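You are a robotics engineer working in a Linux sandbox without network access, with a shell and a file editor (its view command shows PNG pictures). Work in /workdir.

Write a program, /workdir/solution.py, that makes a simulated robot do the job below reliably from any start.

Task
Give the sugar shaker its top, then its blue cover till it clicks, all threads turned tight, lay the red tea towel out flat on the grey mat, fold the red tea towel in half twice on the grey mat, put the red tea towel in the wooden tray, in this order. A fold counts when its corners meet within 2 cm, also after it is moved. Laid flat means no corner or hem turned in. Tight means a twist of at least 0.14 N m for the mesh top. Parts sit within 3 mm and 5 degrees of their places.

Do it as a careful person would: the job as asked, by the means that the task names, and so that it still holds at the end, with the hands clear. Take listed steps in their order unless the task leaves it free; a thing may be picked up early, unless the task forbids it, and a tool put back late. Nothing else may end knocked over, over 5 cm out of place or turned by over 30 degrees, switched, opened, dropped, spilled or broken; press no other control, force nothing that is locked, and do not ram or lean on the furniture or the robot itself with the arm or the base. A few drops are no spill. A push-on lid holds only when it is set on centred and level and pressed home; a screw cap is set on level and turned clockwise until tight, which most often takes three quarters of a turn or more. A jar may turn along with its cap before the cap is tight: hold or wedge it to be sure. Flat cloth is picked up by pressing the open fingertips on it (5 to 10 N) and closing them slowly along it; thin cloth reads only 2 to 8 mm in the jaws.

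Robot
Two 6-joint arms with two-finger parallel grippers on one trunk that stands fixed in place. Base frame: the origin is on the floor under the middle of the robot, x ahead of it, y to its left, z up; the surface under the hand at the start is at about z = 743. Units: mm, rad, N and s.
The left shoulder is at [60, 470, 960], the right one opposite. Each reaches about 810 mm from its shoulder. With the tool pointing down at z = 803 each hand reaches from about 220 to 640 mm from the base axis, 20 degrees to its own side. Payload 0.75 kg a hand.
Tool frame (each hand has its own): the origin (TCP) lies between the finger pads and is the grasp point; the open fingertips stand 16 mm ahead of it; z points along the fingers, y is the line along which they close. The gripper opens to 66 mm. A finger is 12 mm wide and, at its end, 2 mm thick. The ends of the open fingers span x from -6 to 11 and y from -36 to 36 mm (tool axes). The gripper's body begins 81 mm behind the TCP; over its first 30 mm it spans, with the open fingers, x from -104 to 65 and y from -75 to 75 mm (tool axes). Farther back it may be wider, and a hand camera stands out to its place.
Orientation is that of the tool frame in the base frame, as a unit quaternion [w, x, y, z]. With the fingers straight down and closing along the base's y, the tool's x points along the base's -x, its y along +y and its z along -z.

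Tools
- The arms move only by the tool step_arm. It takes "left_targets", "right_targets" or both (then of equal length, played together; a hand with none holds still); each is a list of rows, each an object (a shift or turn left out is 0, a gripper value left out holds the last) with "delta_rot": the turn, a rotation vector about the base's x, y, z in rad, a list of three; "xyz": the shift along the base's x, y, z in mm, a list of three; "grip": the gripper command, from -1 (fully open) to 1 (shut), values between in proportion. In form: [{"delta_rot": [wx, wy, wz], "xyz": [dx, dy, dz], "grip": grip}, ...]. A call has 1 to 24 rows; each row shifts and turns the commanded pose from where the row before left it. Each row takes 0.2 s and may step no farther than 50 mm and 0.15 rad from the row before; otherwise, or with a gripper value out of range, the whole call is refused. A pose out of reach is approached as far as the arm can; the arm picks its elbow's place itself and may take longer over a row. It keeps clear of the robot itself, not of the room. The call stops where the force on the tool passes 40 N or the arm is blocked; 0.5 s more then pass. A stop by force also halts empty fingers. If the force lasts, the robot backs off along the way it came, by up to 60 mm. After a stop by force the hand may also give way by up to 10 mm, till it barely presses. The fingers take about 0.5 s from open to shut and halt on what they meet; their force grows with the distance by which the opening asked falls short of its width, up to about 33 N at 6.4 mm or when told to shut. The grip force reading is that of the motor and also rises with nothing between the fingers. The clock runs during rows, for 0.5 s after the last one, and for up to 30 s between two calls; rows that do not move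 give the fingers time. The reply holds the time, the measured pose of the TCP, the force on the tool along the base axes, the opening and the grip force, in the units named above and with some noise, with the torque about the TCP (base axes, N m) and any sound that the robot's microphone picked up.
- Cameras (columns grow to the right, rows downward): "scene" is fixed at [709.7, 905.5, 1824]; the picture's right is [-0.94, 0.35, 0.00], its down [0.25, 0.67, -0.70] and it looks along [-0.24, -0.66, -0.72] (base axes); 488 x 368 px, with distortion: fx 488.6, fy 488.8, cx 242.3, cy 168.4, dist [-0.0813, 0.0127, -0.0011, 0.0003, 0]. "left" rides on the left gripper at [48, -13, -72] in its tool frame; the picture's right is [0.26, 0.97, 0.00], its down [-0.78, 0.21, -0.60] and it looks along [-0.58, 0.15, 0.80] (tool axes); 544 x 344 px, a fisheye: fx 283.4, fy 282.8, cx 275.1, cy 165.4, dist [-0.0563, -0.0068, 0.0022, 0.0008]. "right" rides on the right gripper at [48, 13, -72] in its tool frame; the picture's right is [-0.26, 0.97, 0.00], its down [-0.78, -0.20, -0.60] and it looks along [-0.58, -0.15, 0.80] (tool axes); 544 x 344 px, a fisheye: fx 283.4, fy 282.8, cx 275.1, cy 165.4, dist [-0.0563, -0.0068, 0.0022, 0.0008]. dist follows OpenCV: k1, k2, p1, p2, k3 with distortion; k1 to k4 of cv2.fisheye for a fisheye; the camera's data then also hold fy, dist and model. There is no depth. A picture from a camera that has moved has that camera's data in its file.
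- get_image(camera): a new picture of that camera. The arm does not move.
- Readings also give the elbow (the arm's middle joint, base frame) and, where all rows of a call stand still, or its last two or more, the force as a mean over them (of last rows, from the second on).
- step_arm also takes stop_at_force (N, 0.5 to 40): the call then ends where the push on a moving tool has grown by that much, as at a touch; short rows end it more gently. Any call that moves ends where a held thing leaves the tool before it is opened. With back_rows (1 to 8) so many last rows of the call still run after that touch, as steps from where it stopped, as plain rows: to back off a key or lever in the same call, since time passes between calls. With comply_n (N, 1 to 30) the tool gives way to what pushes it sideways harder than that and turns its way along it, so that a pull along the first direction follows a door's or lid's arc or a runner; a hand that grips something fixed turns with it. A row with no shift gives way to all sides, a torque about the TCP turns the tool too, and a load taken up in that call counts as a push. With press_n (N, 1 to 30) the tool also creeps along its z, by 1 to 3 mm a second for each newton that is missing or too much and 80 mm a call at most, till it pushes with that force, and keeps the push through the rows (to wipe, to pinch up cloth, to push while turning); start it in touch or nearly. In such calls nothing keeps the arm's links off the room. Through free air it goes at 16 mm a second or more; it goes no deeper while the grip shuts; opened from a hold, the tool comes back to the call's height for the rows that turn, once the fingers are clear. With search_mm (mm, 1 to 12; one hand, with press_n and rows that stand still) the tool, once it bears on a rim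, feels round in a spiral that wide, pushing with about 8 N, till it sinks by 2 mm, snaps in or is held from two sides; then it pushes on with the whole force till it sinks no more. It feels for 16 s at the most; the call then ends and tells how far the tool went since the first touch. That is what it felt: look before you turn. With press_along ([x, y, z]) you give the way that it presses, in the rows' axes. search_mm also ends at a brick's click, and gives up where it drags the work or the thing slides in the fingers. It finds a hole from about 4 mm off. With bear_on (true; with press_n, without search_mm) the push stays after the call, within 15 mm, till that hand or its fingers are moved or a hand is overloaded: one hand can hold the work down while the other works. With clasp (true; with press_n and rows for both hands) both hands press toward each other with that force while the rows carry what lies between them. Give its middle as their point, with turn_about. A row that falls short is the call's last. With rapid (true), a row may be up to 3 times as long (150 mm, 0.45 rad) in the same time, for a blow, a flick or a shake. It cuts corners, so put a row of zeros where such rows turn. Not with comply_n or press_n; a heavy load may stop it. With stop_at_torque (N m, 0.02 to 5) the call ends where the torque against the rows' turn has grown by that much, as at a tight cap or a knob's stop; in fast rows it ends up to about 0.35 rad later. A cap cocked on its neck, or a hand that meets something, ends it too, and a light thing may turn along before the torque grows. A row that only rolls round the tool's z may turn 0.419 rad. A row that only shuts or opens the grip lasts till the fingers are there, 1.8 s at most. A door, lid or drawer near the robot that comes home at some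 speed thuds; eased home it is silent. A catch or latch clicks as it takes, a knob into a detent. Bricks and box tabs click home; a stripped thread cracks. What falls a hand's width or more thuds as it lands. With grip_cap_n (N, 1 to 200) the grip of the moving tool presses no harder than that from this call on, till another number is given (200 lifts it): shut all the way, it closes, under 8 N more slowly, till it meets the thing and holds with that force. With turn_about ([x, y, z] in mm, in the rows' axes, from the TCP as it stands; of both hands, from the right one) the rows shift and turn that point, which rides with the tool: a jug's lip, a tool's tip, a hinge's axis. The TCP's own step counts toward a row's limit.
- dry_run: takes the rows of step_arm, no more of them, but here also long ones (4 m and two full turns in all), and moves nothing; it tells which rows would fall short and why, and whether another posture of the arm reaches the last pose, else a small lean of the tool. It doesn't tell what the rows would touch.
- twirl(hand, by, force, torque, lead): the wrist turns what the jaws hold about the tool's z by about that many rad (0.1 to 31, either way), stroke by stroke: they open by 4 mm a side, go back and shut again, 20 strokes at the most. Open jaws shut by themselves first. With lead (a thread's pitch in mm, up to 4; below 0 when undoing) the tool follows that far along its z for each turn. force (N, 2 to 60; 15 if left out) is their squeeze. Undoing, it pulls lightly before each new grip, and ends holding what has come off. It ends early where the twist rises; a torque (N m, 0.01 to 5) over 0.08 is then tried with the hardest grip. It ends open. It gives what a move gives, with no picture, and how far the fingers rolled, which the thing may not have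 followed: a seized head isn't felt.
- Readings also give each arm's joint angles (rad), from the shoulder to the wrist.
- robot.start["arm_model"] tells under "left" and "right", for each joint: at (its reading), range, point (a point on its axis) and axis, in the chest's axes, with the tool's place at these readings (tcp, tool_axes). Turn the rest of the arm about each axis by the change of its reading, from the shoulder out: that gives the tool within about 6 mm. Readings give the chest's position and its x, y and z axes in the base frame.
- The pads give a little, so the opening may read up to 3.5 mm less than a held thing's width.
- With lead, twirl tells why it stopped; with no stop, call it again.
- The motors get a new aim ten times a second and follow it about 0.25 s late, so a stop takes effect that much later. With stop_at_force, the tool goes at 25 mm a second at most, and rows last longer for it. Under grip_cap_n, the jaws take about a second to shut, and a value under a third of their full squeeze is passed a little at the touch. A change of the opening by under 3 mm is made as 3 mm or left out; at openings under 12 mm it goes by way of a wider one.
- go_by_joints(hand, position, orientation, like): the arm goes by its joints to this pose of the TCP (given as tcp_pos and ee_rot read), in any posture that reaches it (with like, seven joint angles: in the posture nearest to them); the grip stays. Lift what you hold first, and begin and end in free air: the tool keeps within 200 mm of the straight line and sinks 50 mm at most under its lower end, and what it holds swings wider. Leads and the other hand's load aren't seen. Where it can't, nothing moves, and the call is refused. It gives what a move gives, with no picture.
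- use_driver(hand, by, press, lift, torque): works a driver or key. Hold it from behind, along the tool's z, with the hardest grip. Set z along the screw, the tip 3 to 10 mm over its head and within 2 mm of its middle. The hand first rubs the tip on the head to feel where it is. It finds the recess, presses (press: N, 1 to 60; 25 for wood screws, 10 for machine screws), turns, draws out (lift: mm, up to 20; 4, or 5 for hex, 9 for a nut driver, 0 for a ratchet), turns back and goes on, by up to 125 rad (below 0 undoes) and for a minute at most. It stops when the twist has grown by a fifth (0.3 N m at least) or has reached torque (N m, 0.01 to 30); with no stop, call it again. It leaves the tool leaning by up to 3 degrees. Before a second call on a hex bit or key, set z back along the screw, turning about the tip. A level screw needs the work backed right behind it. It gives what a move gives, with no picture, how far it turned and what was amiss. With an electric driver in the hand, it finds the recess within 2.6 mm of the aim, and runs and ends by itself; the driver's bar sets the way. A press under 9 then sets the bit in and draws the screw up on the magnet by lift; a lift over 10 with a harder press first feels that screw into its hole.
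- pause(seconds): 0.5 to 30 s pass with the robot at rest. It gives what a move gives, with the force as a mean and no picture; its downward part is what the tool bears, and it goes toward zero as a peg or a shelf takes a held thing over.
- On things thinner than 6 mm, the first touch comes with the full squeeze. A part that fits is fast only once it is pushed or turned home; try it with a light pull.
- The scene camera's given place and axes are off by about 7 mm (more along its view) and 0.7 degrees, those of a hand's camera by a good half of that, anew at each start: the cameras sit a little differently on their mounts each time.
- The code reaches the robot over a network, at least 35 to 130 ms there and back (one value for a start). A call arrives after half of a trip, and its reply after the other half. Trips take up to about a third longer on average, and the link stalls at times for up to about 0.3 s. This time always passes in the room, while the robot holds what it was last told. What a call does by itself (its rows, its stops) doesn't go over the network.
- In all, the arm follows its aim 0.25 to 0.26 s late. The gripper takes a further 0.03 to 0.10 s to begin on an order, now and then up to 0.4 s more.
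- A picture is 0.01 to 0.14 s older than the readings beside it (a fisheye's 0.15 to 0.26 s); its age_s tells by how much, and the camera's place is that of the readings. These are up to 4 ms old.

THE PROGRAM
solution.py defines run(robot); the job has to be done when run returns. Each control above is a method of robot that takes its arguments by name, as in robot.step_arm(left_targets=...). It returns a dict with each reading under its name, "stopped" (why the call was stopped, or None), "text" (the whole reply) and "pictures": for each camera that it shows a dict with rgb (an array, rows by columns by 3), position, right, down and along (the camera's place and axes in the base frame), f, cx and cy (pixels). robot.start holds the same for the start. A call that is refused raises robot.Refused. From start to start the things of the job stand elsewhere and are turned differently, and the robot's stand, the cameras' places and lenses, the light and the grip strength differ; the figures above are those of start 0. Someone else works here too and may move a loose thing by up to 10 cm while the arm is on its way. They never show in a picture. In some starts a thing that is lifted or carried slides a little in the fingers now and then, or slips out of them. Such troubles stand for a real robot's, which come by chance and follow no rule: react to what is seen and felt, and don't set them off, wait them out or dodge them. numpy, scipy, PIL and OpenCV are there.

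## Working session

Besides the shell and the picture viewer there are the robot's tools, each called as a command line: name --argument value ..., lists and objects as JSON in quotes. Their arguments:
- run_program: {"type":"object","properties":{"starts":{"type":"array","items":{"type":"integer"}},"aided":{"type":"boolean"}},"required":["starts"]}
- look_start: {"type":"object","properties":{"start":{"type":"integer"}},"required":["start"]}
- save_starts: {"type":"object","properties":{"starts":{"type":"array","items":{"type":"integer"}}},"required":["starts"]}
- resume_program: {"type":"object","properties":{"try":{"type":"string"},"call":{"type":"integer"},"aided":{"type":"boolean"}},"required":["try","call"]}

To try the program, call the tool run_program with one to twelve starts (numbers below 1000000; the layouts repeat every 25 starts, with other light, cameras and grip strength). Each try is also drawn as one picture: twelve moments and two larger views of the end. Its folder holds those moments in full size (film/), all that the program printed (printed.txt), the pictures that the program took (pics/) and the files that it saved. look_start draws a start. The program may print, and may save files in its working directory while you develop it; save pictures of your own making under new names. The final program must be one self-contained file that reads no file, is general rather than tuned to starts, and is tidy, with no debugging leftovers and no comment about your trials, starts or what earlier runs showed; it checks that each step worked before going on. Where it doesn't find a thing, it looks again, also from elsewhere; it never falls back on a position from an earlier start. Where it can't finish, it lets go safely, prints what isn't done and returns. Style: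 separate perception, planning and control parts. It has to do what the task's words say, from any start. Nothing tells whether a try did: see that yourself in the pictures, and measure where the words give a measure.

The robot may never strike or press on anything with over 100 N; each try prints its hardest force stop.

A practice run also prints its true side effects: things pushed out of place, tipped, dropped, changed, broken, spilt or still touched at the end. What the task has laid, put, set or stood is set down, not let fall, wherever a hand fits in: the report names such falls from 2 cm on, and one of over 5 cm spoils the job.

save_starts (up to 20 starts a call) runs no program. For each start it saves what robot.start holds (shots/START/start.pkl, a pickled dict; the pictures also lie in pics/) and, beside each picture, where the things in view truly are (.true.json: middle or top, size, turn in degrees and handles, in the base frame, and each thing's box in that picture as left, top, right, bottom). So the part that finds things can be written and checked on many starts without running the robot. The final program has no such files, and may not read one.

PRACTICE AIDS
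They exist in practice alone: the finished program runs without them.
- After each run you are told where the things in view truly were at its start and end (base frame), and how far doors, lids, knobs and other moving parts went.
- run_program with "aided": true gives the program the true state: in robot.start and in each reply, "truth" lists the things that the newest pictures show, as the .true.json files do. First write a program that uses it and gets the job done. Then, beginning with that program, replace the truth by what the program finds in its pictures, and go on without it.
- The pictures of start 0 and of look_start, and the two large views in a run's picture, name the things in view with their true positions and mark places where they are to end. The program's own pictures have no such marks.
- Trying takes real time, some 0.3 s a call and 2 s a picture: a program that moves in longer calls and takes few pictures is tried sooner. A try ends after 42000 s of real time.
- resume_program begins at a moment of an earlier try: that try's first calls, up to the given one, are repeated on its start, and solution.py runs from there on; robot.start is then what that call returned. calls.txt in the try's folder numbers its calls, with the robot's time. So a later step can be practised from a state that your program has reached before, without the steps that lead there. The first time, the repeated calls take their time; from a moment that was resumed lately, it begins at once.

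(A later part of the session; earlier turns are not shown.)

```bash
cd /workdir; cat src/20_cloth_vision.py src/30_part_vision.py
```

```text
# ======================================================================================
# Perception: the towel
# ======================================================================================

def redness(camera):
    """How far each pixel's hue lies toward the towel's red; about 0 for the table, the mat and the wood."""
    red, green, blue = np.log(cv2.GaussianBlur(camera.rgb, (0, 0), 0.7) + 10.0).transpose(2, 0, 1)
    hue = red + blue - 2 * green
    plain = (np.abs(hue) < 0.09) & (green > np.log(80.0))
    hue = hue - (np.median(hue[plain]) if plain.any() else 0.0)
    return np.where((red > green + 0.05) & (red > np.log(45.0)), hue, 0.0).astype(np.float32)


class ClothMap:
    """The towel's footprint (what all pictures that show a cell show as cloth) and the way its stripes run."""

    STEP = 2.0

    def __init__(self, cameras, z=MAT_Z + 2):
        self.grid = Grid(TABLE_AREA, self.STEP)
        points = np.dstack([self.grid.xy, np.full(self.grid.xy.shape[:2], z)])
        self.seen, bare = np.zeros((2,) + points.shape[:2], bool)
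        stripes = np.zeros(points.shape, np.float32)
        for camera in cameras:
            pixels = camera.project(points)
            valid, hue = camera.sees(pixels), sample(redness(camera), pixels)
            red = cv2.morphologyEx((hue > 0.1).astype(np.uint8), cv2.MORPH_OPEN, disc(1))
            cloth = cv2.morphologyEx(red | ~valid, cv2.MORPH_CLOSE, disc(5))
            self.seen |= valid
            bare |= valid & (cloth == 0)
            slope = np.gradient(cv2.GaussianBlur(hue, (0, 0), 1.0))
            angle, weight = 4 * np.arctan2(slope[1], slope[0]), np.hypot(*slope) * cv2.erode(cloth & valid, disc(3))
            stripes += (np.dstack([np.cos(angle), np.sin(angle), np.ones_like(angle)]) * weight[..., None] ** 2)
        stripes = cv2.GaussianBlur(stripes, (0, 0), 5.0)
        self.stripes = stripes[..., :2] / (stripes[..., 2:] + 1e-6)
        cloth = cv2.morphologyEx((self.seen & ~bare).astype(np.uint8), cv2.MORPH_OPEN, disc(1))
        contours = cv2.findContours(cloth, cv2.RETR_EXTERNAL, cv2.CHAIN_APPROX_NONE)[0]
        contour = max(contours, key=cv2.contourArea, default=np.zeros((0, 1, 2), np.int32))
        self.mask = np.zeros_like(cloth)
        if len(contour):
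            cv2.drawContours(self.mask, [contour], 0, 1, -1)
        self.outline = self.grid.place(contour[:, 0])
        self.area = self.mask.sum() * self.STEP ** 2
        self.depths = cv2.distanceTransform(self.mask, cv2.DIST_L2, 5) * self.STEP

    @property
    def centre(self):
        return self.grid.xy[self.mask > 0].mean(0)

    def depth(self, points):
        """How far inside the footprint these points lie."""
        return sample(self.depths, self.grid.cell(points))

    def squareness(self, points, direction):
        """1 where the stripes run along and across the direction, -1 where they run diagonally to it."""
        angle = 4 * heading(direction)
        return sample(self.stripes, self.grid.cell(points)) @ [np.cos(angle), np.sin(angle)]

    def long_hems(self):
        """Long hems that lie on top, the best first: their two ends and the direction into the cloth."""
        vertices = cv2.approxPolyDP(self.outline.astype(np.float32), 4.0, True)[:, 0].astype(float)
        hems = []
        for start, end in itertools.permutations(vertices, 2):
            along, shortfall = unit(end - start), TOWEL_SIZE[1] - length(end - start)
            inward = np.array([-along[1], along[0]])
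            line = np.linspace(start, end, 21)
            if not -20 < shortfall < 50 or self.depth(line[4:-4] + 20 * inward).min() < 5:
                continue
            square = np.sort(self.squareness(line[3:-3] + 22 * inward, along))[:10].mean()
            free = np.mean(self.depth(line - 12 * inward) < 1)
            score = square + 0.3 * free - abs(shortfall) / 100
            if square > 0.3 and free > 0.2:
                hems.append((score, start, end, inward))
        return [hem[1:] for hem in sorted(hems, key=lambda hem: -hem[0])]

    def rectangle(self):
        """The corners of the tightest rectangle round the footprint, and the outline's widest gap to them."""
        corners = cv2.boxPoints(cv2.minAreaRect(self.outline.astype(np.float32))).astype(float)
        rim = np.vstack([np.linspace(a, b, 30) for a, b in zip(corners, np.roll(corners, 1, 0))])
        return corners, length(rim[:, None] - self.outline).min(1).max()


def lowest_tip(camera, grip):
    """A guess at the lowest point of the towel that hangs from the grip and its width just above, or None."""
    step, across = 1.5, unit(np.cross(grip - camera.position, UP))
    drop, side = np.meshgrid(np.arange(0.0, grip[2] - MAT_Z, step), np.arange(-180.0, 180.0, step), indexing="ij")
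    points = grip + side[..., None] * across - drop[..., None] * UP
    pixels = camera.project(points)
    valid = camera.sees(pixels)
    red = cv2.morphologyEx((valid & (sample(redness(camera), pixels) > 0.1)).astype(np.uint8), cv2.MORPH_OPEN, disc(1))
    count, labels, stats, _ = cv2.connectedComponentsWithStats(cv2.morphologyEx(red, cv2.MORPH_CLOSE, disc(6)))
    if count < 2 or stats[1:, cv2.CC_STAT_AREA].max() < 300:
        return None
    towel = labels == 1 + stats[1:, cv2.CC_STAT_AREA].argmax()
    rows, columns = np.nonzero(towel)
    row, column = rows.max(), int(np.median(columns[rows >= rows.max() - 1]))
    if row + 5 > len(valid) or not valid[row:row + 5, max(column - 4, 0):column + 5].all():
        return None
    _, parts = cv2.connectedComponents(towel[max(row - 17, 0):row + 1].astype(np.uint8))
    own = parts[-1][towel[row]][0]
    return points[row, column], step * np.sum(parts[0] == own)


def meeting_point(eyes, guesses):
    """The point nearest to the lines of sight from the eyes through the guesses."""
    normal, moment = np.zeros((3, 3)), np.zeros(3)
    for eye, guess in zip(eyes, guesses):
        ray = unit(guess - eye)
        weight = (np.eye(3) - 0.999 * np.outer(ray, ray)) / length(guess - eye) ** 2
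        normal, moment = normal + weight, moment + weight @ guess
    return np.linalg.solve(normal, moment)


def sheet_heading(headings, widths):
    """The heading of an upright sheet that looks this wide along these headings."""
    candidates = np.radians(np.arange(0.0, 180.0, 3.0))
    shown = np.abs(np.sin(np.array(headings) - candidates[:, None]))
    return candidates[np.argmax(shown @ widths / length(shown))]

# ======================================================================================
# Perception: the shaker's parts
# ======================================================================================

# Each rim of a round part: its radius, its height, its weight in a fit, and how far it stands out from what rises
# above it (as a slope), which decides how much of its far side shows.
Part = collections.namedtuple("Part", "name radius height grip_depth rims")
CAN = Part("shaker can", 27.0, 82.0, 32.0, [(23.2, 82.0, 3.0, 99.0), (27.0, 69.5, 1.5, 0.0), (27.0, 73.5, 1.0, 0.4)])
TOP = Part("mesh top", 28.0, 21.0, 18.5, [(23.2, 21.0, 2.0, 99.0), (28.0, 0.0, 1.5, 0.0), (28.0, 12.5, 1.0, 0.5),
                                          (24.4, 20.0, 1.0, 1.2), (24.4, 13.0, 1.0, 0.0)])
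COVER = Part("blue cover", 28.0, 13.0, 10.5, [(27.5, 12.5, 2.0, 99.0), (28.0, 0.0, 1.5, 0.0)])


class PartView:
    """How well the rims of a part, put at trial places, agree with the edges in one picture."""

    ARCS = 16

    def __init__(self, camera, part):
        self.camera, self.part = camera, part
        logs = np.log(camera.rgb + 20.0)
        blueness = cv2.GaussianBlur(logs[..., 2] - logs[..., 0], (0, 0), 0.5)
        self.blueness = blueness - np.median(blueness[logs.min(2) >= np.percentile(logs.min(2), 90)])
        self.shade = self.blueness if part is COVER else logs.mean(2)
        self.slopes = {}

    def slope(self, blur):
        blur = round(blur, 1)
        if blur not in self.slopes:
            self.slopes[blur] = blur * np.dstack(np.gradient(cv2.GaussianBlur(self.shade, (0, 0), blur))[::-1])
        return self.slopes[blur]

    def agreement(self, places, blur_mm, density):
        """Edge strength and weight of the rims in view, for rows of x, y, z and, optionally, two tilts."""
        camera, rims = self.camera, np.array(self.part.rims, np.float32)[:, :, None]
        angles = np.linspace(0, 2 * np.pi, self.ARCS * density, endpoint=False)
        outward = np.stack([np.cos(angles), np.sin(angles), 0 * angles], 1)
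        model = rims[:, 0, None] * outward + rims[:, 1, None] * UP
        points = places[:, None, None, :3] + model
        if places.shape[1] > 3:
            points = points + np.cross(np.pad(places[:, 3:], ((0, 0), (0, 1)))[:, None, None], model)
        pixels, sight = camera.project(points), camera.position - points
        shows = camera.sees(pixels) & (np.sum(sight * outward, -1) > -rims[:, 3] * sight[..., 2])
        along = unit(np.roll(pixels, 1, 2) - np.roll(pixels, -1, 2))
        slope = sample(self.slope(max(0.8, blur_mm * camera.focal[0] / np.median(length(sight[:, 0, 0])))), pixels)
        across = slope[..., 0] * along[..., 1] - slope[..., 1] * along[..., 0]
        arcs = across.shape[:2] + (self.ARCS, density)
        weight = shows.reshape(arcs).all(-1) * rims[:, 2]
        edge, steepness = np.abs(across.reshape(arcs).mean(-1)), length(slope).reshape(arcs).mean(-1)
        strength = (edge / (steepness + 0.003)) ** 4 * np.minimum(edge / 0.1, 1.0) ** 0.25
        return np.sum(strength * weight, (1, 2)), weight.sum((1, 2))

    def colour_fits(self, places):
        """Whether the part's upper face would have its colour at these places."""
        spots = places[:, None, :3] + [[0, 0, self.part.height]] + np.array([[0, 0, 0], [14, 0, 0], [-7, 12, 0], [-7, -12, 0]])
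        blueness = sample(self.blueness, self.camera.project(spots)).mean(1)
        return blueness > 0.22 if self.part is COVER else np.abs(blueness) < 0.3


def part_scores(views, places, blur_mm, density):
    strength, weight = np.sum([view.agreement(places, blur_mm, density) for view in views], axis=0)
    return strength / np.maximum(weight, 0.7 * PartView.ARCS * views[0].part.rims[0][2] + 8.0)


def spot_part(cameras, part, area, z):
    """The likeliest places of the part's foot in an area, the best first."""
    views, grid = [PartView(camera, part) for camera in cameras], Grid(area, 3.0)
    places = np.dstack([grid.xy, np.full(grid.xy.shape[:2], z)]).reshape(-1, 3)
    likely = np.any([view.camera.sees(view.camera.project(places + part.height * UP)) & view.colour_fits(places)
                     for view in views], axis=0)
    scores = np.zeros(len(places), np.float32)
    for batch in np.array_split(np.flatnonzero(likely), 1 + likely.sum() // 4000) if likely.any() else []:
        scores[batch] = part_scores(views, places[batch], 1.5, 2)
    scores = scores.reshape(grid.xy.shape[:2])
    peaks = np.flatnonzero((scores == cv2.dilate(scores, disc(6))) & (scores > 0))
    return places[peaks[np.argsort(-scores.flat[peaks])]]


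def fit_part(cameras, part, guess, spread):
    """The part's frame near a guess at its foot, and its score; the spread is of x, y, z and, if given, two tilts."""
    views = [PartView(camera, part) for camera in cameras]
    spread = np.array(spread, float)
    guess = place = np.r_[guess, np.zeros(len(spread) - 3)]
    steps = np.array([1.0, 1.0, 1.0, 0.03, 0.03])[:len(spread)]
    wide = np.mgrid[-2.5 * spread[0]:2.5 * spread[0] + 0.1:1.5, -2.5 * spread[1]:2.5 * spread[1] + 0.1:1.5]
    moves = np.pad(wide.reshape(2, -1).T, ((0, 0), (0, len(spread) - 2)))
    near = np.array(list(itertools.product((0, -1, 1), repeat=len(spread)))) * steps
    for moves, blur in [(moves, 1.0)] + [(near * size, max(0.7 * size, 0.3)) for size in np.repeat([1.0, 0.5, 0.2], 4)]:
        places = place + moves
        scores = part_scores(views, places, blur, 5)
        place = places[np.argmax(scores - 0.005 * np.sum(((places - guess) / spread) ** 2, 1))]
    score = part_scores(views, place[None], 0.6, 5)[0] * any(view.colour_fits(place[None])[0] for view in views)
    return frame(place[:3], turn(np.pad(place[3:], (0, 6 - len(place))))), score
```

```bash
cd /workdir; cat src/50_control.py src/60_setup.py
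```

```text
# ======================================================================================
# Control
# ======================================================================================

OPEN, SHUT = -1.0, 1.0
FULL_OPENING = 66.0
ROW_TIME = 0.2
PRESS_LEAD = 10.0


def grip_for(opening):
    return float(np.clip(1 - 2 * opening / FULL_OPENING, OPEN, SHUT))


def read_pose(reply, hand):
    w, x, y, z = reply[hand + "_ee_rot"]
    return frame(reply[hand + "_tcp_pos"], Rotation.from_quat([x, y, z, w]).as_matrix())


class Arm:
    """One arm: its true pose, and commands that make up for its joints' friction and sag."""

    def __init__(self, hand, calibration):
        self.hand, self.calibration, self.chain = hand, calibration, calibration.chains[hand]
        self.lead = np.zeros(6)
        self.joints = None

    def read(self, reply):
        self.joints = np.array(reply[self.hand + "_joint angles"])[Chain.JOINTS]
        self.reading = read_pose(reply, self.hand)
        self.opening = reply[self.hand + "_grip_width"]
        self.force = np.array(reply[self.hand + "_wrist_force"])
        self.moment = np.array(reply[self.hand + "_moment"])

    @property
    def pose(self):
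        return self.calibration.correction(self.hand, self.joints) @ self.reading

    @property
    def position(self):
        return self.pose[:3, 3]

    @property
    def tip(self):
        return carry(self.pose, TIP)

    def balls(self):
        """Centres and radii of balls that together enclose the arm."""
        joints = self.chain.links(self.joints + self.calibration.offsets[self.hand])[2]
        links = np.vstack([np.linspace(joints[1], joints[2], 7), np.linspace(joints[2], joints[4], 7)])
        return (np.vstack([links, carry(self.pose, HAND_BALLS[:, :3])]),
                np.r_[np.full(7, 65.0), np.full(7, 50.0), HAND_BALLS[:, 3]])

    def bearing(self, point):
        """The direction from this arm's shoulder to a point."""
        return heading(np.asarray(point)[:2] - self.chain.shoulder[:2])

    def distance(self, point):
        return length(np.asarray(point)[:2] - self.chain.shoulder[:2])

    def joints_for(self, goal):
        """Joint angles for a pose in the usual posture, and the miss in mm."""
        waist = self.chain.home[0] + self.chain.axes[0, 2] * wrap(self.bearing(goal[:3, 3])
                                                                  - self.bearing(self.chain.points[4]))
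        return self.chain.solve(goal, np.array([waist, 0.4, 1.5, 0.0, 1.1, 0.0]))

    def reaches(self, goal):
        joints, miss = self.joints_for(goal)
        return miss < 0.5 and joints[1] < 1.14 and joints[2] > 0.6 and abs(joints[5]) < 2.9

    def leaned(self, tip, axes):
        """The pose with the fingertips at a point, leaned outward from these axes as far as the reach asks."""
        hinge = np.cross(level_direction(self.bearing(tip)), UP)
        for lean in np.arange(0.0, 1.7, 0.05):
            pose = tip_pose(tip, turn(hinge * lean) @ axes[:3, :3])
            if self.reaches(pose):
                return pose
        raise Failure(f"a place is out of the {self.hand} arm's reach")

    def friction_and_sag(self, joints):
        radius = self.distance(self.chain.links(joints)[2][4])
        return (np.array([0.0025, 0.008 + 2.3e-5 * radius, 0.007, 0.0015, 0.003, 0.002]),
                np.array([0.0, 0.004 - 3.7e-5 * radius, -0.005, 0.0, 0.0, 0.0]))

    def rebase(self, push):
        """Notes that the robot has set its commanded pose this far beyond the measured one."""
        command = self.chain.solve(shifted(self.chain.pose(self.joints), push), self.joints)[0]
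        self.lead = command - self.joints - self.friction_and_sag(self.joints)[1]

    def rows(self, poses):
        """The shifts and turns, one for each pose, that take the tool through these true poses."""
        offsets = self.calibration.offsets[self.hand]
        joints, lead = self.joints, self.lead
        aim = self.chain.pose(joints + lead + self.friction_and_sag(joints)[1])
        steps = []
        for pose in poses:
            wanted = self.chain.solve(pose, joints + offsets)[0] - offsets
            friction, sag = self.friction_and_sag(wanted)
            lead = np.clip(lead + (wanted - joints) * np.maximum(friction / 0.002, 1.0), -friction, friction)
            command = self.chain.pose(wanted + lead + sag)
            steps.append(np.r_[command[:3, 3] - aim[:3, 3], turn_vector(command[:3, :3] @ aim[:3, :3].T)])
            joints, aim = wanted, command
        self.plan = (self.joints, joints, lead)
        return np.array(steps)

    def review(self):
        """Updates the joints' lead after the planned rows have run."""
        before, wanted, lead = self.plan
        friction = self.friction_and_sag(wanted)[0]
        moved = self.joints - before
        sliding = (np.abs(moved) > 0.004) & (moved * lead > 0)
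        self.lead = np.where(sliding, np.sign(lead) * friction,
                             np.clip(lead + wanted - self.joints, -friction, friction))


class Rig:
    """Both arms and the cameras, in true base coordinates."""

    def __init__(self, robot):
        self.robot, start = robot, robot.start
        chest = np.array(start["chest position"])
        chains = {hand: Chain(start["arm_model"][hand], chest) for hand in HANDS}
        seats = {hand: inverse(read_pose(start, hand)) @ Camera(start["pictures"][hand]).pose for hand in HANDS}
        self.calibration = Calibration(chains, seats)
        self.arms = {hand: Arm(hand, self.calibration) for hand in HANDS}
        self.steady = True
        self.note(start)

    def note(self, reply):
        self.reply = reply
        for arm in self.arms.values():
            arm.read(reply)
        return reply

    def pause(self, seconds=0.5):
        self.steady = True
        return self.note(self.robot.pause(seconds=seconds))

    def shot(self, name):
        """An uncorrected picture with the joint angles that go with it."""
        if not self.steady:
            self.pause()
        camera = Camera(self.robot.get_image(camera=name)["pictures"][name])
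        if name == "scene":
            return name, camera, None
        camera.mask_fingers(camera.pose @ inverse(self.calibration.seat(name)), self.arms[name].opening)
        return name, camera, self.arms[name].joints

    def look(self, name, hide_arms=True):
        camera = self.calibration.corrected(*self.shot(name))
        for hand in HANDS:
            if hide_arms and hand != name:
                camera.mask_balls(*self.arms[hand].balls())
        return camera

    def send(self, rows, **options):
        """Plays rows (lists of dicts by hand) in as many calls as needed; ends at a stop."""
        count = len(next(iter(rows.values())))
        self.steady = False
        for first in range(0, count, 24):
            targets = {hand + "_targets": part[first:first + 24] for hand, part in rows.items()}
            reply = self.note(self.robot.step_arm(**targets, **options))
            if reply["stopped"]:
                break
        for arm in (self.arms[hand] for hand in rows):
            if reply["stopped"]:
                arm.rebase(np.zeros(3))
            elif "press_n" in options:
                arm.rebase(PRESS_LEAD * unit(options.get("press_along", arm.reading[:3, 2])))
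        return reply

    def move(self, goals, speed=200.0, grip=None, rest=0, **options):
        """Moves hands in straight lines to a pose each, or through equally long lists of poses."""
        routes = {hand: [self.arms[hand].pose] + (goal if isinstance(goal, list) else [goal])
                  for hand, goal in goals.items()}
        poses = {hand: [] for hand in routes}
        for leg in range(1, len(next(iter(routes.values())))):
            gaps = np.array([pose_gap(route[leg - 1], route[leg]) for route in routes.values()]).max(0)
            count = max(1, int(np.ceil(max(gaps[0] / (speed * ROW_TIME), gaps[1] / min(0.13, speed / 600)) - 0.1)))
            for hand, route in routes.items():
                poses[hand] += [blend(route[leg - 1], route[leg], (k + 1) / count) for k in range(count)]
        steps = {hand: self.arms[hand].rows(part) for hand, part in poses.items()}
        sizes = np.max([np.maximum(length(part[:, :3]) / 49.0, length(part[:, 3:]) / 0.147)
                        for part in steps.values()], axis=0)
        rows = {hand: [] for hand in steps}
        for hand, part in steps.items():
            for step, pieces in zip(part, np.maximum(np.ceil(sizes), 1).astype(int)):
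                rows[hand] += [{"xyz": (step[:3] / pieces).tolist(), "delta_rot": (step[3:] / pieces).tolist()}] * pieces
            rows[hand] += [{"xyz": [0.0, 0.0, 0.0]}] * rest
            if grip is not None:
                rows[hand] = [dict(row, grip=grip) for row in rows[hand]]
        reply = self.send(rows, **options)
        for hand in routes:
            if not reply["stopped"] and "press_n" not in options:
                self.arms[hand].review()
        self.steady = rest >= 2 and not reply["stopped"]
        return reply

    def settle(self, goals, tolerance=1.5, speed=200.0, grip=None):
        """Moves hands to poses and corrects what is left of the way; gives the largest miss in mm."""
        for attempt in range(4):
            self.move(goals, speed=speed if attempt == 0 else 50.0, grip=grip, rest=2)
            gaps = {hand: pose_gap(self.arms[hand].pose, goal[-1] if isinstance(goal, list) else goal)
                    for hand, goal in goals.items()}
            misses = {hand: max(gap[0], 100 * gap[1]) for hand, gap in gaps.items()}
            goals = {hand: goal[-1] if isinstance(goal, list) else goal
                     for hand, goal in goals.items() if misses[hand] > tolerance}
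            if not goals:
                break
        return max(misses.values())

    def roll(self, hand, angle, step=0.4, **options):
        """Turns a tool about its own axis; positive is clockwise as the hand sees it."""
        count = max(1, int(np.ceil(abs(angle) / step)))
        row = {"delta_rot": (self.arms[hand].reading[:3, 2] * angle / count).tolist()}
        return self.send({hand: [row] * count}, **options)

    def untangle(self, hand, pose):
        """Takes an arm in free air to a pose by its joints, which restores the usual posture."""
        arm = self.arms[hand]
        x, y, z, w = Rotation.from_matrix(pose[:3, :3]).as_quat()
        like = np.insert(arm.joints_for(pose)[0], 2, 0.0)
        self.note(self.robot.go_by_joints(hand=hand, position=pose[:3, 3].tolist(), orientation=[w, x, y, z],
                                          like=like.tolist()))
        self.steady = False
        arm.rebase(np.zeros(3))

    def hold_still(self, hands, grips, **options):
        """Rows without a shift, one for each grip value (None keeps the grip)."""
        rows = [{"xyz": [0.0, 0.0, 0.0]} if grip is None else {"grip": grip} for grip in grips]
        return self.send({hand: rows for hand in hands}, **options)

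# ======================================================================================
# Planning: getting ready
# ======================================================================================

TRAVEL_Z = 960.0
CAMERA_LEAN = 0.64


def rest_pose(hand):
    return tool_pose([340.0, SIDE[hand] * 600.0, 1020.0], SIDE[hand] * 0.3)


def viewing_pose(rig, hand, eye, target, azimuth):
    """The tool pose that puts its camera at the eye, aimed at the target, with the fingers toward the azimuth."""
    along = unit(np.asarray(target, float) - eye)
    right = unit(np.cross(level_direction(azimuth), along))
    camera = frame(eye, np.array([right, np.cross(along, right), along]).T)
    return camera @ inverse(rig.calibration.seats[hand])


def facing(hand, tip, lean, inward=np.pi / 2):
    """A pose in which the hand points from its own side toward the other hand's."""
    return tip_pose(tip, tool_pose(np.zeros(3), -SIDE[hand] * inward, lean))


def nearest_hand(rig, point):
    return min(HANDS, key=lambda hand: rig.arms[hand].distance(point))


def look_down(rig, hand, target, height, swing=0.0, ahead=0.1):
    """A picture of a place on the table from above; the camera aims past it by a share of its height."""
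    arm = rig.arms[hand]
    azimuth = arm.bearing(target) + swing
    target = at_height(target, MAT_Z)
    for setback in (0.35, 0.6, 0.9, 1.3):
        eye = target + height * (UP - setback * level_direction(azimuth))
        pose = viewing_pose(rig, hand, eye, target + ahead * height * level_direction(azimuth), azimuth)
        if arm.reaches(pose):
            break
    rig.move({hand: pose}, grip=OPEN, rest=3)
    return rig.look(hand)


def rise(rig, hands, z=TRAVEL_Z - 40):
    """Lifts hands to a height, drawing them back where the reach asks, and unwinds their wrists."""
    lifts = {}
    for hand in hands:
        arm = rig.arms[hand]
        lift = shifted(arm.pose, UP * max(z - arm.position[2], 0))
        while arm.chain.solve(lift, arm.joints)[1] > 0.5 and arm.distance(lift[:3, 3]) > 500:
            lift = shifted(lift, -15 * level_direction(arm.bearing(lift[:3, 3])))
        lifts[hand] = lift
    if any(pose_gap(lifts[hand], rig.arms[hand].pose)[0] > 5 for hand in hands):
        rig.move(lifts, speed=200.0)
    for hand in hands:
        if abs(rig.arms[hand].joints[5]) > 1.6 and abs(rig.arms[hand].joints[3]) < 0.8:
            rig.roll(hand, -rig.arms[hand].joints[5])


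def retire(rig, hands):
    """Lifts hands and takes them out to their sides, in the usual posture."""
    hands = [hand for hand in hands if pose_gap(rig.arms[hand].pose, rest_pose(hand))[0] > 25]
    if hands:
        rise(rig, hands)
        rig.move({hand: rest_pose(hand) for hand in hands}, speed=240.0)
    for hand in hands:
        if abs(rig.arms[hand].joints[3]) > 1.5 or pose_gap(rig.arms[hand].pose, rest_pose(hand))[1] > 0.3:
            rig.untangle(hand, rest_pose(hand))


def calibrate(rig):
    """Finds the mat and calibrates the arms and cameras on it."""
    calibration = rig.calibration
    retire(rig, HANDS)
    shots = [rig.shot("scene")]
    calibration.mat = find_mat([shots[0][1]])
    if calibration.mat is None:
        rig.move({hand: tool_pose([330.0, SIDE[hand] * 260.0, 1080.0], -SIDE[hand] * 1.1) for hand in HANDS}, rest=2)
        calibration.mat = find_mat([rig.shot(hand)[1] for hand in HANDS])
    if calibration.mat is None:
        raise Failure("the grey mat was not found")
    centre = at_height(calibration.mat, MAT_Z)
    stations = [(0, 330, 330, 0.0), (-170, 290, 250, 0.5), (-220, 170, 330, 0.0), (-150, 170, 210, -0.5),
                (-70, 210, 320, -0.6), (-40, 240, 200, 0.0), (20, 300, 250, 0.4)]
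    for x, y, z, twist in stations:
        goals = {}
        for hand in HANDS:
            eye = centre + [x, SIDE[hand] * (y + 20), z]
            target = centre + [0.2 * x, 0.2 * SIDE[hand] * y, 0]
            goals[hand] = viewing_pose(rig, hand, eye, target, heading(target - eye) + SIDE[hand] * twist)
        rig.move(goals, speed=240.0, rest=3)
        shots += [rig.shot(hand) for hand in HANDS]
    agreeing = np.array(calibration.fit(shots))
    if min(np.median(agreeing[1::2]), np.median(agreeing[2::2])) < 20:
        raise Failure("the hand cameras could not be calibrated on the mat")
```

```bash
cd /workdir; cat src/65_shaker.py; cat dev/s5.py dev/sh.py
```

```text
# ======================================================================================
# Planning: finding and moving the shaker's parts
# ======================================================================================

GOOD_FIT = 0.42
CARRY_HEIGHT = 32.0
WOUND_BACK = -2.75
TOP_SEAT = 72.5
COVER_SEAT = 85.0
TIGHT_TORQUE = 0.26


def surface_z(rig, point):
    on_mat = np.all(np.abs(carry(inverse(mat_frame(rig.calibration.mat)), at_height(point, 0))[:2]) < MAT_SIZE / 2 + 10)
    return MAT_Z if on_mat else TABLE_Z


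def search_targets(rig, part, hint):
    """Where to look for a part: the hint, what the scene camera suggests, then the rest of the table."""
    if hint is not None:
        yield hint
    retire(rig, HANDS)
    yield from spot_part([rig.look("scene")], COVER if part is COVER else TOP, TABLE_AREA, TABLE_Z)[:4]
    for x, y in itertools.product((660.0, 420.0), (-300.0, 300.0, -100.0, 100.0, -500.0, 500.0)):
        yield np.array([x, y, TABLE_Z])


def find_part(rig, part, hint=None, level=0.0):
    """The place of the part's foot, which stands on the table or this far above it."""
    searched = []
    for target in search_targets(rig, part, hint):
        hand = nearest_hand(rig, target)
        if rig.arms[hand].distance(target) > 800 or any(length((target - done)[:2]) < 90 for done in searched):
            continue
        searched.append(target)
        retire(rig, [other(hand)])
        rise(rig, [hand], 890.0)
        cameras = [look_down(rig, hand, target, 270.0, swing, 0.3) for swing in (-0.25, 0.25)]
        area = np.repeat(target[:2], 2) + [-160, 160, -200, 200]
        fits = [fit_part(cameras, part, at_height(place, surface_z(rig, place) + level), (3, 3, 2))
                for place in spot_part(cameras, part, area, TABLE_Z + 1 + level)[:5]]
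        pose, score = max(fits, key=lambda fit: fit[1], default=(None, 0.0))
        if score > GOOD_FIT - 0.04:
            return at_height(pose[:3, 3], surface_z(rig, pose[:3, 3]) + level)
    raise Failure(f"the {part.name} was not found")


def measure_part(rig, cameras, part, foot, spread=(4, 4, 1.5)):
    pose, score = fit_part(cameras, part, foot, spread)
    if score < GOOD_FIT:
        raise Failure(f"the {part.name} is not where it was")
    return pose


def grasp_pose(arm, part, foot, lean, roll=0.0):
    """The fingers on both sides of a part, their ends its grip depth below its top."""
    axes = tool_pose(np.zeros(3), arm.bearing(foot), lean, roll)[:3, :3]
    pad, lowest = axes @ [min(5.0, 0.5 + 15 * lean), 0.0, 9.0], (axes @ [10.0, 0.0, 15.5])[2]
    return frame(at_height(foot - pad, foot[2] + part.height - part.grip_depth - lowest), axes)


def least_lean(arm, part, feet):
    """How far the hand has to lean to hold a part at all these places."""
    for lean in np.arange(0.0, 1.15, 0.05):
        if all(arm.reaches(shifted(grasp_pose(arm, part, foot, lean), z * UP)) for foot in feet for z in (0, 45)):
            return lean
    raise Failure(f"the {part.name} is out of reach")


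def holds_part(arm):
    return 48.0 < arm.opening < 58.0


def seat_in_hand(rig, hand, part, seat):
    """The place of a held part's foot in the tool's frame, measured anew, and its tilt."""
    if not holds_part(rig.arms[hand]):
        raise Failure(f"the {part.name} is not in the fingers")
    camera, tool = rig.look(hand, hide_arms=False), rig.arms[hand].pose
    pose = measure_part(rig, [camera], part, carry(tool, seat), (4, 4, 5, 0.08, 0.08))
    tilt = np.arccos(pose[2, 2])
    if tilt < 0.08:
        pose = fit_part([camera], part, pose[:3, 3], (2, 2, 3))[0]
    return carry(inverse(tool), pose[:3, 3]), tilt


def pick_part(rig, hand, part, foot, lean, roll=0.0):
    """Takes a part after close looks and lifts it; gives the place of its foot in the tool's frame."""
    arm = rig.arms[hand]
    back = -grasp_pose(arm, part, foot, lean)[:3, 2]
    clear = part.grip_depth / back[2]
    rig.move({hand: shifted(grasp_pose(arm, part, foot, lean), (clear + 70) * back)}, grip=OPEN, speed=240.0)
    if roll:
        rig.roll(hand, roll)
    rig.move({hand: shifted(grasp_pose(arm, part, foot, lean, roll), (clear + 14) * back)}, speed=120.0, rest=3)
    foot = at_height(measure_part(rig, [rig.look(hand)], part, foot)[:3, 3], foot[2])
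    pose = grasp_pose(arm, part, foot, lean, roll)
    rig.settle({hand: shifted(pose, (clear + 8) * back)}, speed=60.0)
    rig.move({hand: pose}, speed=60.0, rest=2)
    if pose_gap(arm.pose, pose)[0] > 7:
        raise Failure(f"the fingers did not get round the {part.name}")
    foot = at_height(measure_part(rig, [rig.look(hand)], part, foot)[:3, 3], foot[2])
    pose = grasp_pose(arm, part, foot, lean, roll)
    if pose_gap(arm.pose, pose)[0] > 2.0:
        rig.settle({hand: pose}, tolerance=2.0, speed=50.0)
    seat = carry(inverse(arm.pose), foot) * [1, 0, 1]
    rig.hold_still([hand], [SHUT, None])
    if not holds_part(arm):
        raise Failure(f"the fingers missed the {part.name}")
    rig.move({hand: shifted(arm.pose, CARRY_HEIGHT * UP)}, speed=100.0)
    return seat


def holding(axes, seat, foot):
    """The pose with these axes that brings a held part's foot to a place."""
    return frame(foot - axes[:3, :3] @ seat, axes[:3, :3])


def release_part(rig, hand, part):
    arm = rig.arms[hand]
    rig.hold_still([hand], [OPEN])
    back = -arm.pose[:3, 2]
    rig.move({hand: shifted(arm.pose, (part.grip_depth / back[2] + 20) * back)}, speed=100.0, rest=2)


def set_down(rig, hand, part, seat, foot):
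    axes = rig.arms[hand].pose
    rig.move({hand: holding(axes, seat, foot + 8 * UP)}, speed=80.0, rest=1)
    rig.move({hand: holding(axes, seat, foot - 1.5 * UP)}, speed=40.0, rest=2)
    release_part(rig, hand, part)


def move_part(rig, part, foot, goal):
    """Carries a part low over the table, round the tray, and sets it down; the hand keeps its lean."""
    hand = nearest_hand(rig, max((foot, goal), key=lambda place: abs(place[1])))
    arm = rig.arms[hand]
    retire(rig, [other(hand)])
    near, far = sorted((foot, goal), key=lambda place: place[0])
    turning = np.array([max(min(far[0], rig.calibration.mat[0] + 130), near[0]), near[1], goal[2]])
    if SIDE[hand] * (far[1] - near[1]) < 60:
        turning = at_height((near + far) / 2, goal[2])
    lean = least_lean(arm, part, [foot, turning, goal])
    seat = pick_part(rig, hand, part, foot, lean)
    azimuth = arm.bearing(goal) + (SIDE[hand] * 0.7 if lean > 0.5 and goal is near else 0.0)
    axes = tool_pose(np.zeros(3), azimuth, lean)
    route = [holding(tool_pose(np.zeros(3), (azimuth + arm.bearing(foot)) / 2, lean), seat, turning + CARRY_HEIGHT * UP),
             holding(axes, seat, goal + CARRY_HEIGHT * UP)]
    rig.move({hand: route}, speed=150.0, rest=3)
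    set_down(rig, hand, part, seat_in_hand(rig, hand, part, seat)[0], goal)


def put_back(rig):
    """Lowers what a hand still holds onto whatever is under it, lets go and lifts the hands."""
    for hand in HANDS:
        arm = rig.arms[hand]
        if holds_part(arm) and arm.pose[2, 2] > -0.3:
            rig.hold_still([hand], [OPEN])
            rig.move({hand: shifted(arm.pose, -70 * arm.pose[:3, 2])}, speed=100.0)
    for hand in HANDS:
        arm = rig.arms[hand]
        if holds_part(arm):
            for _ in range(3):
                before = arm.position[2]
                rig.hold_still([hand], [None] * 12, press_n=5.0, press_along=[0.0, 0.0, -1.0])
                if before - arm.position[2] < 4:
                    break
            rig.move({hand: arm.pose})
        if arm.opening < FULL_OPENING - 3:
            rig.hold_still([hand], [OPEN])
    rise(rig, HANDS, 900.0)


def persist(rig, step, tries=4):
    """Runs a step until it works; the step is told which try it is."""
    for count in range(tries):
        try:
            return step(count)
        except Failure as failure:
            print("Setback:", failure)
            last = failure
            put_back(rig)
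    raise last


def fetch_part(rig, part, goal, hint=None, level=0.0):
    """Finds a part and stands it at the goal; gives the place where it was first seen."""
    seen = []

    def step(count):
        seen.append(find_part(rig, part, seen[-1] if seen else hint, level))
        move_part(rig, part, seen[-1], at_height(goal, surface_z(rig, goal) + level))

    persist(rig, step)
    return seen[0]


# ======================================================================================
# Planning: assembling the shaker
# ======================================================================================

def work_place(rig):
    """A place on the mat that both hands reach from straight above."""
    return np.array([rig.calibration.mat[0] - MAT_SIZE[0] / 2 + 55, 0.0, MAT_Z])


def staging_place(rig, hand):
    mat = rig.calibration.mat
    return np.array([work_place(rig)[0] + 50, np.clip(SIDE[hand] * 150, mat[1] - 195, mat[1] + 195), MAT_Z])


def set_on(rig, hand, part, foot, base, base_foot, roll):
    """Takes a part from straight above and holds it centred just over the base part; gives the base's foot."""
    arm = rig.arms[hand]
    seat = pick_part(rig, hand, part, foot, 0.0, roll)
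    axes, mouth = arm.pose, base_foot + base.height * UP
    sideways = axes[:3, 1] * np.sign(axes[:3, 1] @ (foot - mouth))
    rig.move({hand: holding(axes, seat, at_height(foot, mouth[2] + 30))}, speed=150.0)
    cameras = []
    for side in (1, -1):
        rig.move({hand: holding(axes, seat, mouth + 35 * UP + 68 * side * sideways - 8 * axes[:3, 0])}, speed=150.0, rest=3)
        cameras.append(rig.look(hand))
        cameras[-1].mask(carry(arm.pose, seat) + [32 * level_direction(angle) + z * UP for angle in np.arange(0, 6.2, 0.4)
                                                  for z in (-3, part.height + 3)])
    base_foot = measure_part(rig, cameras, base, base_foot, (8, 8, 1.5))[:3, 3]
    mouth = base_foot + base.height * UP
    rig.move({hand: holding(axes, seat, mouth + 25 * UP)}, speed=120.0, rest=3)
    seat, tilt = seat_in_hand(rig, hand, part, seat)
    if tilt > 0.09 or length(seat[:2]) > 5:
        rig.move({hand: [holding(axes, seat, at_height(foot, mouth[2] + 25)), holding(axes, seat, foot + 25 * UP)]})
        set_down(rig, hand, part, seat, foot)
        raise Failure(f"the {part.name} slid in the fingers")
    rig.settle({hand: holding(axes, seat, mouth + 8 * UP)}, tolerance=1.0, speed=60.0)
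    rig.move({hand: holding(axes, seat, mouth - 4 * UP)}, speed=30.0)
    return base_foot, seat


def tighten(rig, hand, axis):
    """Lifts the shaker by its top, holds the can with the other hand and turns the top till it resists."""
    helper = other(hand)
    arm, lift = rig.arms[hand], 48.0
    rig.move({hand: shifted(arm.pose, lift * UP)}, speed=80.0, rest=2)
    grip = frame(at_height(carry(arm.pose, axis), MAT_Z + lift + 36), facing(helper, np.zeros(3), 1.5)[:3, :3])
    grip = shifted(grip, -4 * grip[:3, 2])
    ready = shifted(grip, -85 * grip[:3, 2])
    rig.move({helper: [shifted(ready, [0, SIDE[helper] * 60, 110]), ready]}, grip=OPEN, speed=240.0)
    rig.settle({helper: shifted(grip, -50 * grip[:3, 2])}, tolerance=2.0, speed=100.0)
    rig.move({helper: grip}, speed=80.0)
    rig.hold_still([helper], [SHUT, None])
    if not holds_part(rig.arms[helper]):
        raise Failure("the top's thread did not catch")
    tight = False
    for _ in range(3):
        pose = arm.pose
        rig.hold_still([hand], [OPEN])
        rig.roll(hand, WOUND_BACK - arm.joints[5])
        rig.settle({hand: frame(pose[:3, 3], arm.pose[:3, :3])}, tolerance=2.0, speed=50.0)
        rig.hold_still([hand], [SHUT, None])
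        tight = bool(rig.roll(hand, -2 * WOUND_BACK, 0.15, stop_at_torque=TIGHT_TORQUE)["stopped"])
        if tight:
            break
    rig.hold_still([helper], [OPEN])
    rig.move({helper: [shifted(rig.arms[helper].pose, -85 * grip[:3, 2]), shifted(ready, [0, SIDE[helper] * 60, 110])]})
    return tight


def screw_on_top(rig, can, top):
    hand = "right"
    arm = rig.arms[hand]
    can, seat = set_on(rig, hand, TOP, top, CAN, can, WOUND_BACK)
    rig.hold_still([hand], [None] * 3, press_n=6.0)
    note('>> seated', carry(arm.pose, seat) - can)
    rig.roll(hand, -2 * WOUND_BACK, 0.25, press_n=6.0)
    note('>> turned', carry(arm.pose, seat) - can); state(rig, 'turned', hand)
    tight = tighten(rig, hand, seat); state(rig, 'tight', hand, 'left'); note('>> tight', tight)
    seat = seat_in_hand(rig, hand, TOP, seat)[0]
    set_down(rig, hand, TOP, seat, at_height(can, MAT_Z + TOP_SEAT))
    pose = measure_part(rig, [rig.look(hand)], TOP, at_height(can, MAT_Z + TOP_SEAT), (4, 4, 5, 0.08, 0.08))
    note('>> top at', pose[:3, 3] - at_height(can, MAT_Z), np.degrees(pose[:2, 2]))
    return pose[:3, 3]


def click_on_cover(rig, top, cover):
    hand = "left"
    arm = rig.arms[hand]
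    top, seat = set_on(rig, hand, COVER, cover, TOP, top, 0.0)
    rig.hold_still([hand], [None] * 4, press_n=8.0)
    note('>> seated', carry(arm.pose, seat) - top); state(rig, 'seated', hand)
    rig.move({hand: arm.pose})
    release_part(rig, hand, COVER)
    pose = measure_part(rig, [rig.look(hand)], COVER, at_height(top, MAT_Z + COVER_SEAT), (4, 4, 5, 0.08, 0.08))
    note('>> cover at', pose[:3, 3] - at_height(top, MAT_Z), np.degrees(pose[:2, 2]))
    face = pose[:3, 3] + COVER.height * UP
    axes = tool_pose(np.zeros(3), arm.bearing(face))
    rig.settle({hand: tip_pose(face + 12 * UP, axes)}, grip=grip_for(30.0), speed=80.0)
    rig.move({hand: tip_pose(face - 1 * UP, axes)}, speed=40.0)
    for force in (12.0, 18.0, 24.0, 30.0):
        rig.hold_still([hand], [None] * 6, press_n=force); state(rig, 'press', hand)
    rig.move({hand: arm.pose})
    rig.move({hand: shifted(arm.pose, 25 * UP)}, speed=80.0)
    rig.hold_still([hand], [OPEN])
    pose = measure_part(rig, [rig.look(hand)], COVER, at_height(top, MAT_Z + COVER_SEAT), (4, 4, 5, 0.08, 0.08))
    note('>> cover at', pose[:3, 3] - at_height(top, MAT_Z), np.degrees(pose[:2, 2]))
    return pose[:3, 3]
def experiment(robot):
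    rig = Rig(robot); calibrate(rig); save_cal(rig)
    W = work_place(rig)
    home = fetch_part(rig, CAN, W); state(rig, 'can', 'right')
    S = staging_place(rig, 'right'); fetch_part(rig, TOP, S); state(rig, 'top', 'right')
    top = screw_on_top(rig, W, S)
    S = staging_place(rig, 'left'); fetch_part(rig, COVER, S); state(rig, 'cover', 'left')
    cover = click_on_cover(rig, top, S)
    fetch_part(rig, COVER._replace(grip_depth=32.0) if False else COVER, home, cover, COVER_SEAT); state(rig, 'home', 'right')
    retire(rig, HANDS)
def foot(part):
    t = thing(part.name); return to_cal(np.array([*t['centre'][:2], t['foot_top_z'][0]]))
def state(rig, tag, *cams):
    snap(rig, tag, *cams)
    note('>>', tag, *[f"{t['name'][-5:]} {np.array(t['centre']).astype(int).tolist()} y{t['yaw']:.0f} t{t['tilt']} z{t['foot_top_z'][0]:.0f};" for t in map(thing, (CAN.name, TOP.name, COVER.name))], ' '.join(f"{h[0]}:w{a.opening} {a.position.round(1)}" for h, a in rig.arms.items() if h in cams))
_fit_part = fit_part
def fit_part(cameras, part, guess, spread):
    r = _fit_part(cameras, part, guess, spread)
    if STATE['truth'] and (r[1] > 0.33 or caller() != 'find_part'): note('>> fit', caller(), part.name, f'{r[1]:.2f}', 'err', r[0][:3, 3] - foot(part), 'moved', (r[0][:3, 3] - guess), 'tilt', np.degrees(r[0][:2, 2]))
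    return r
```

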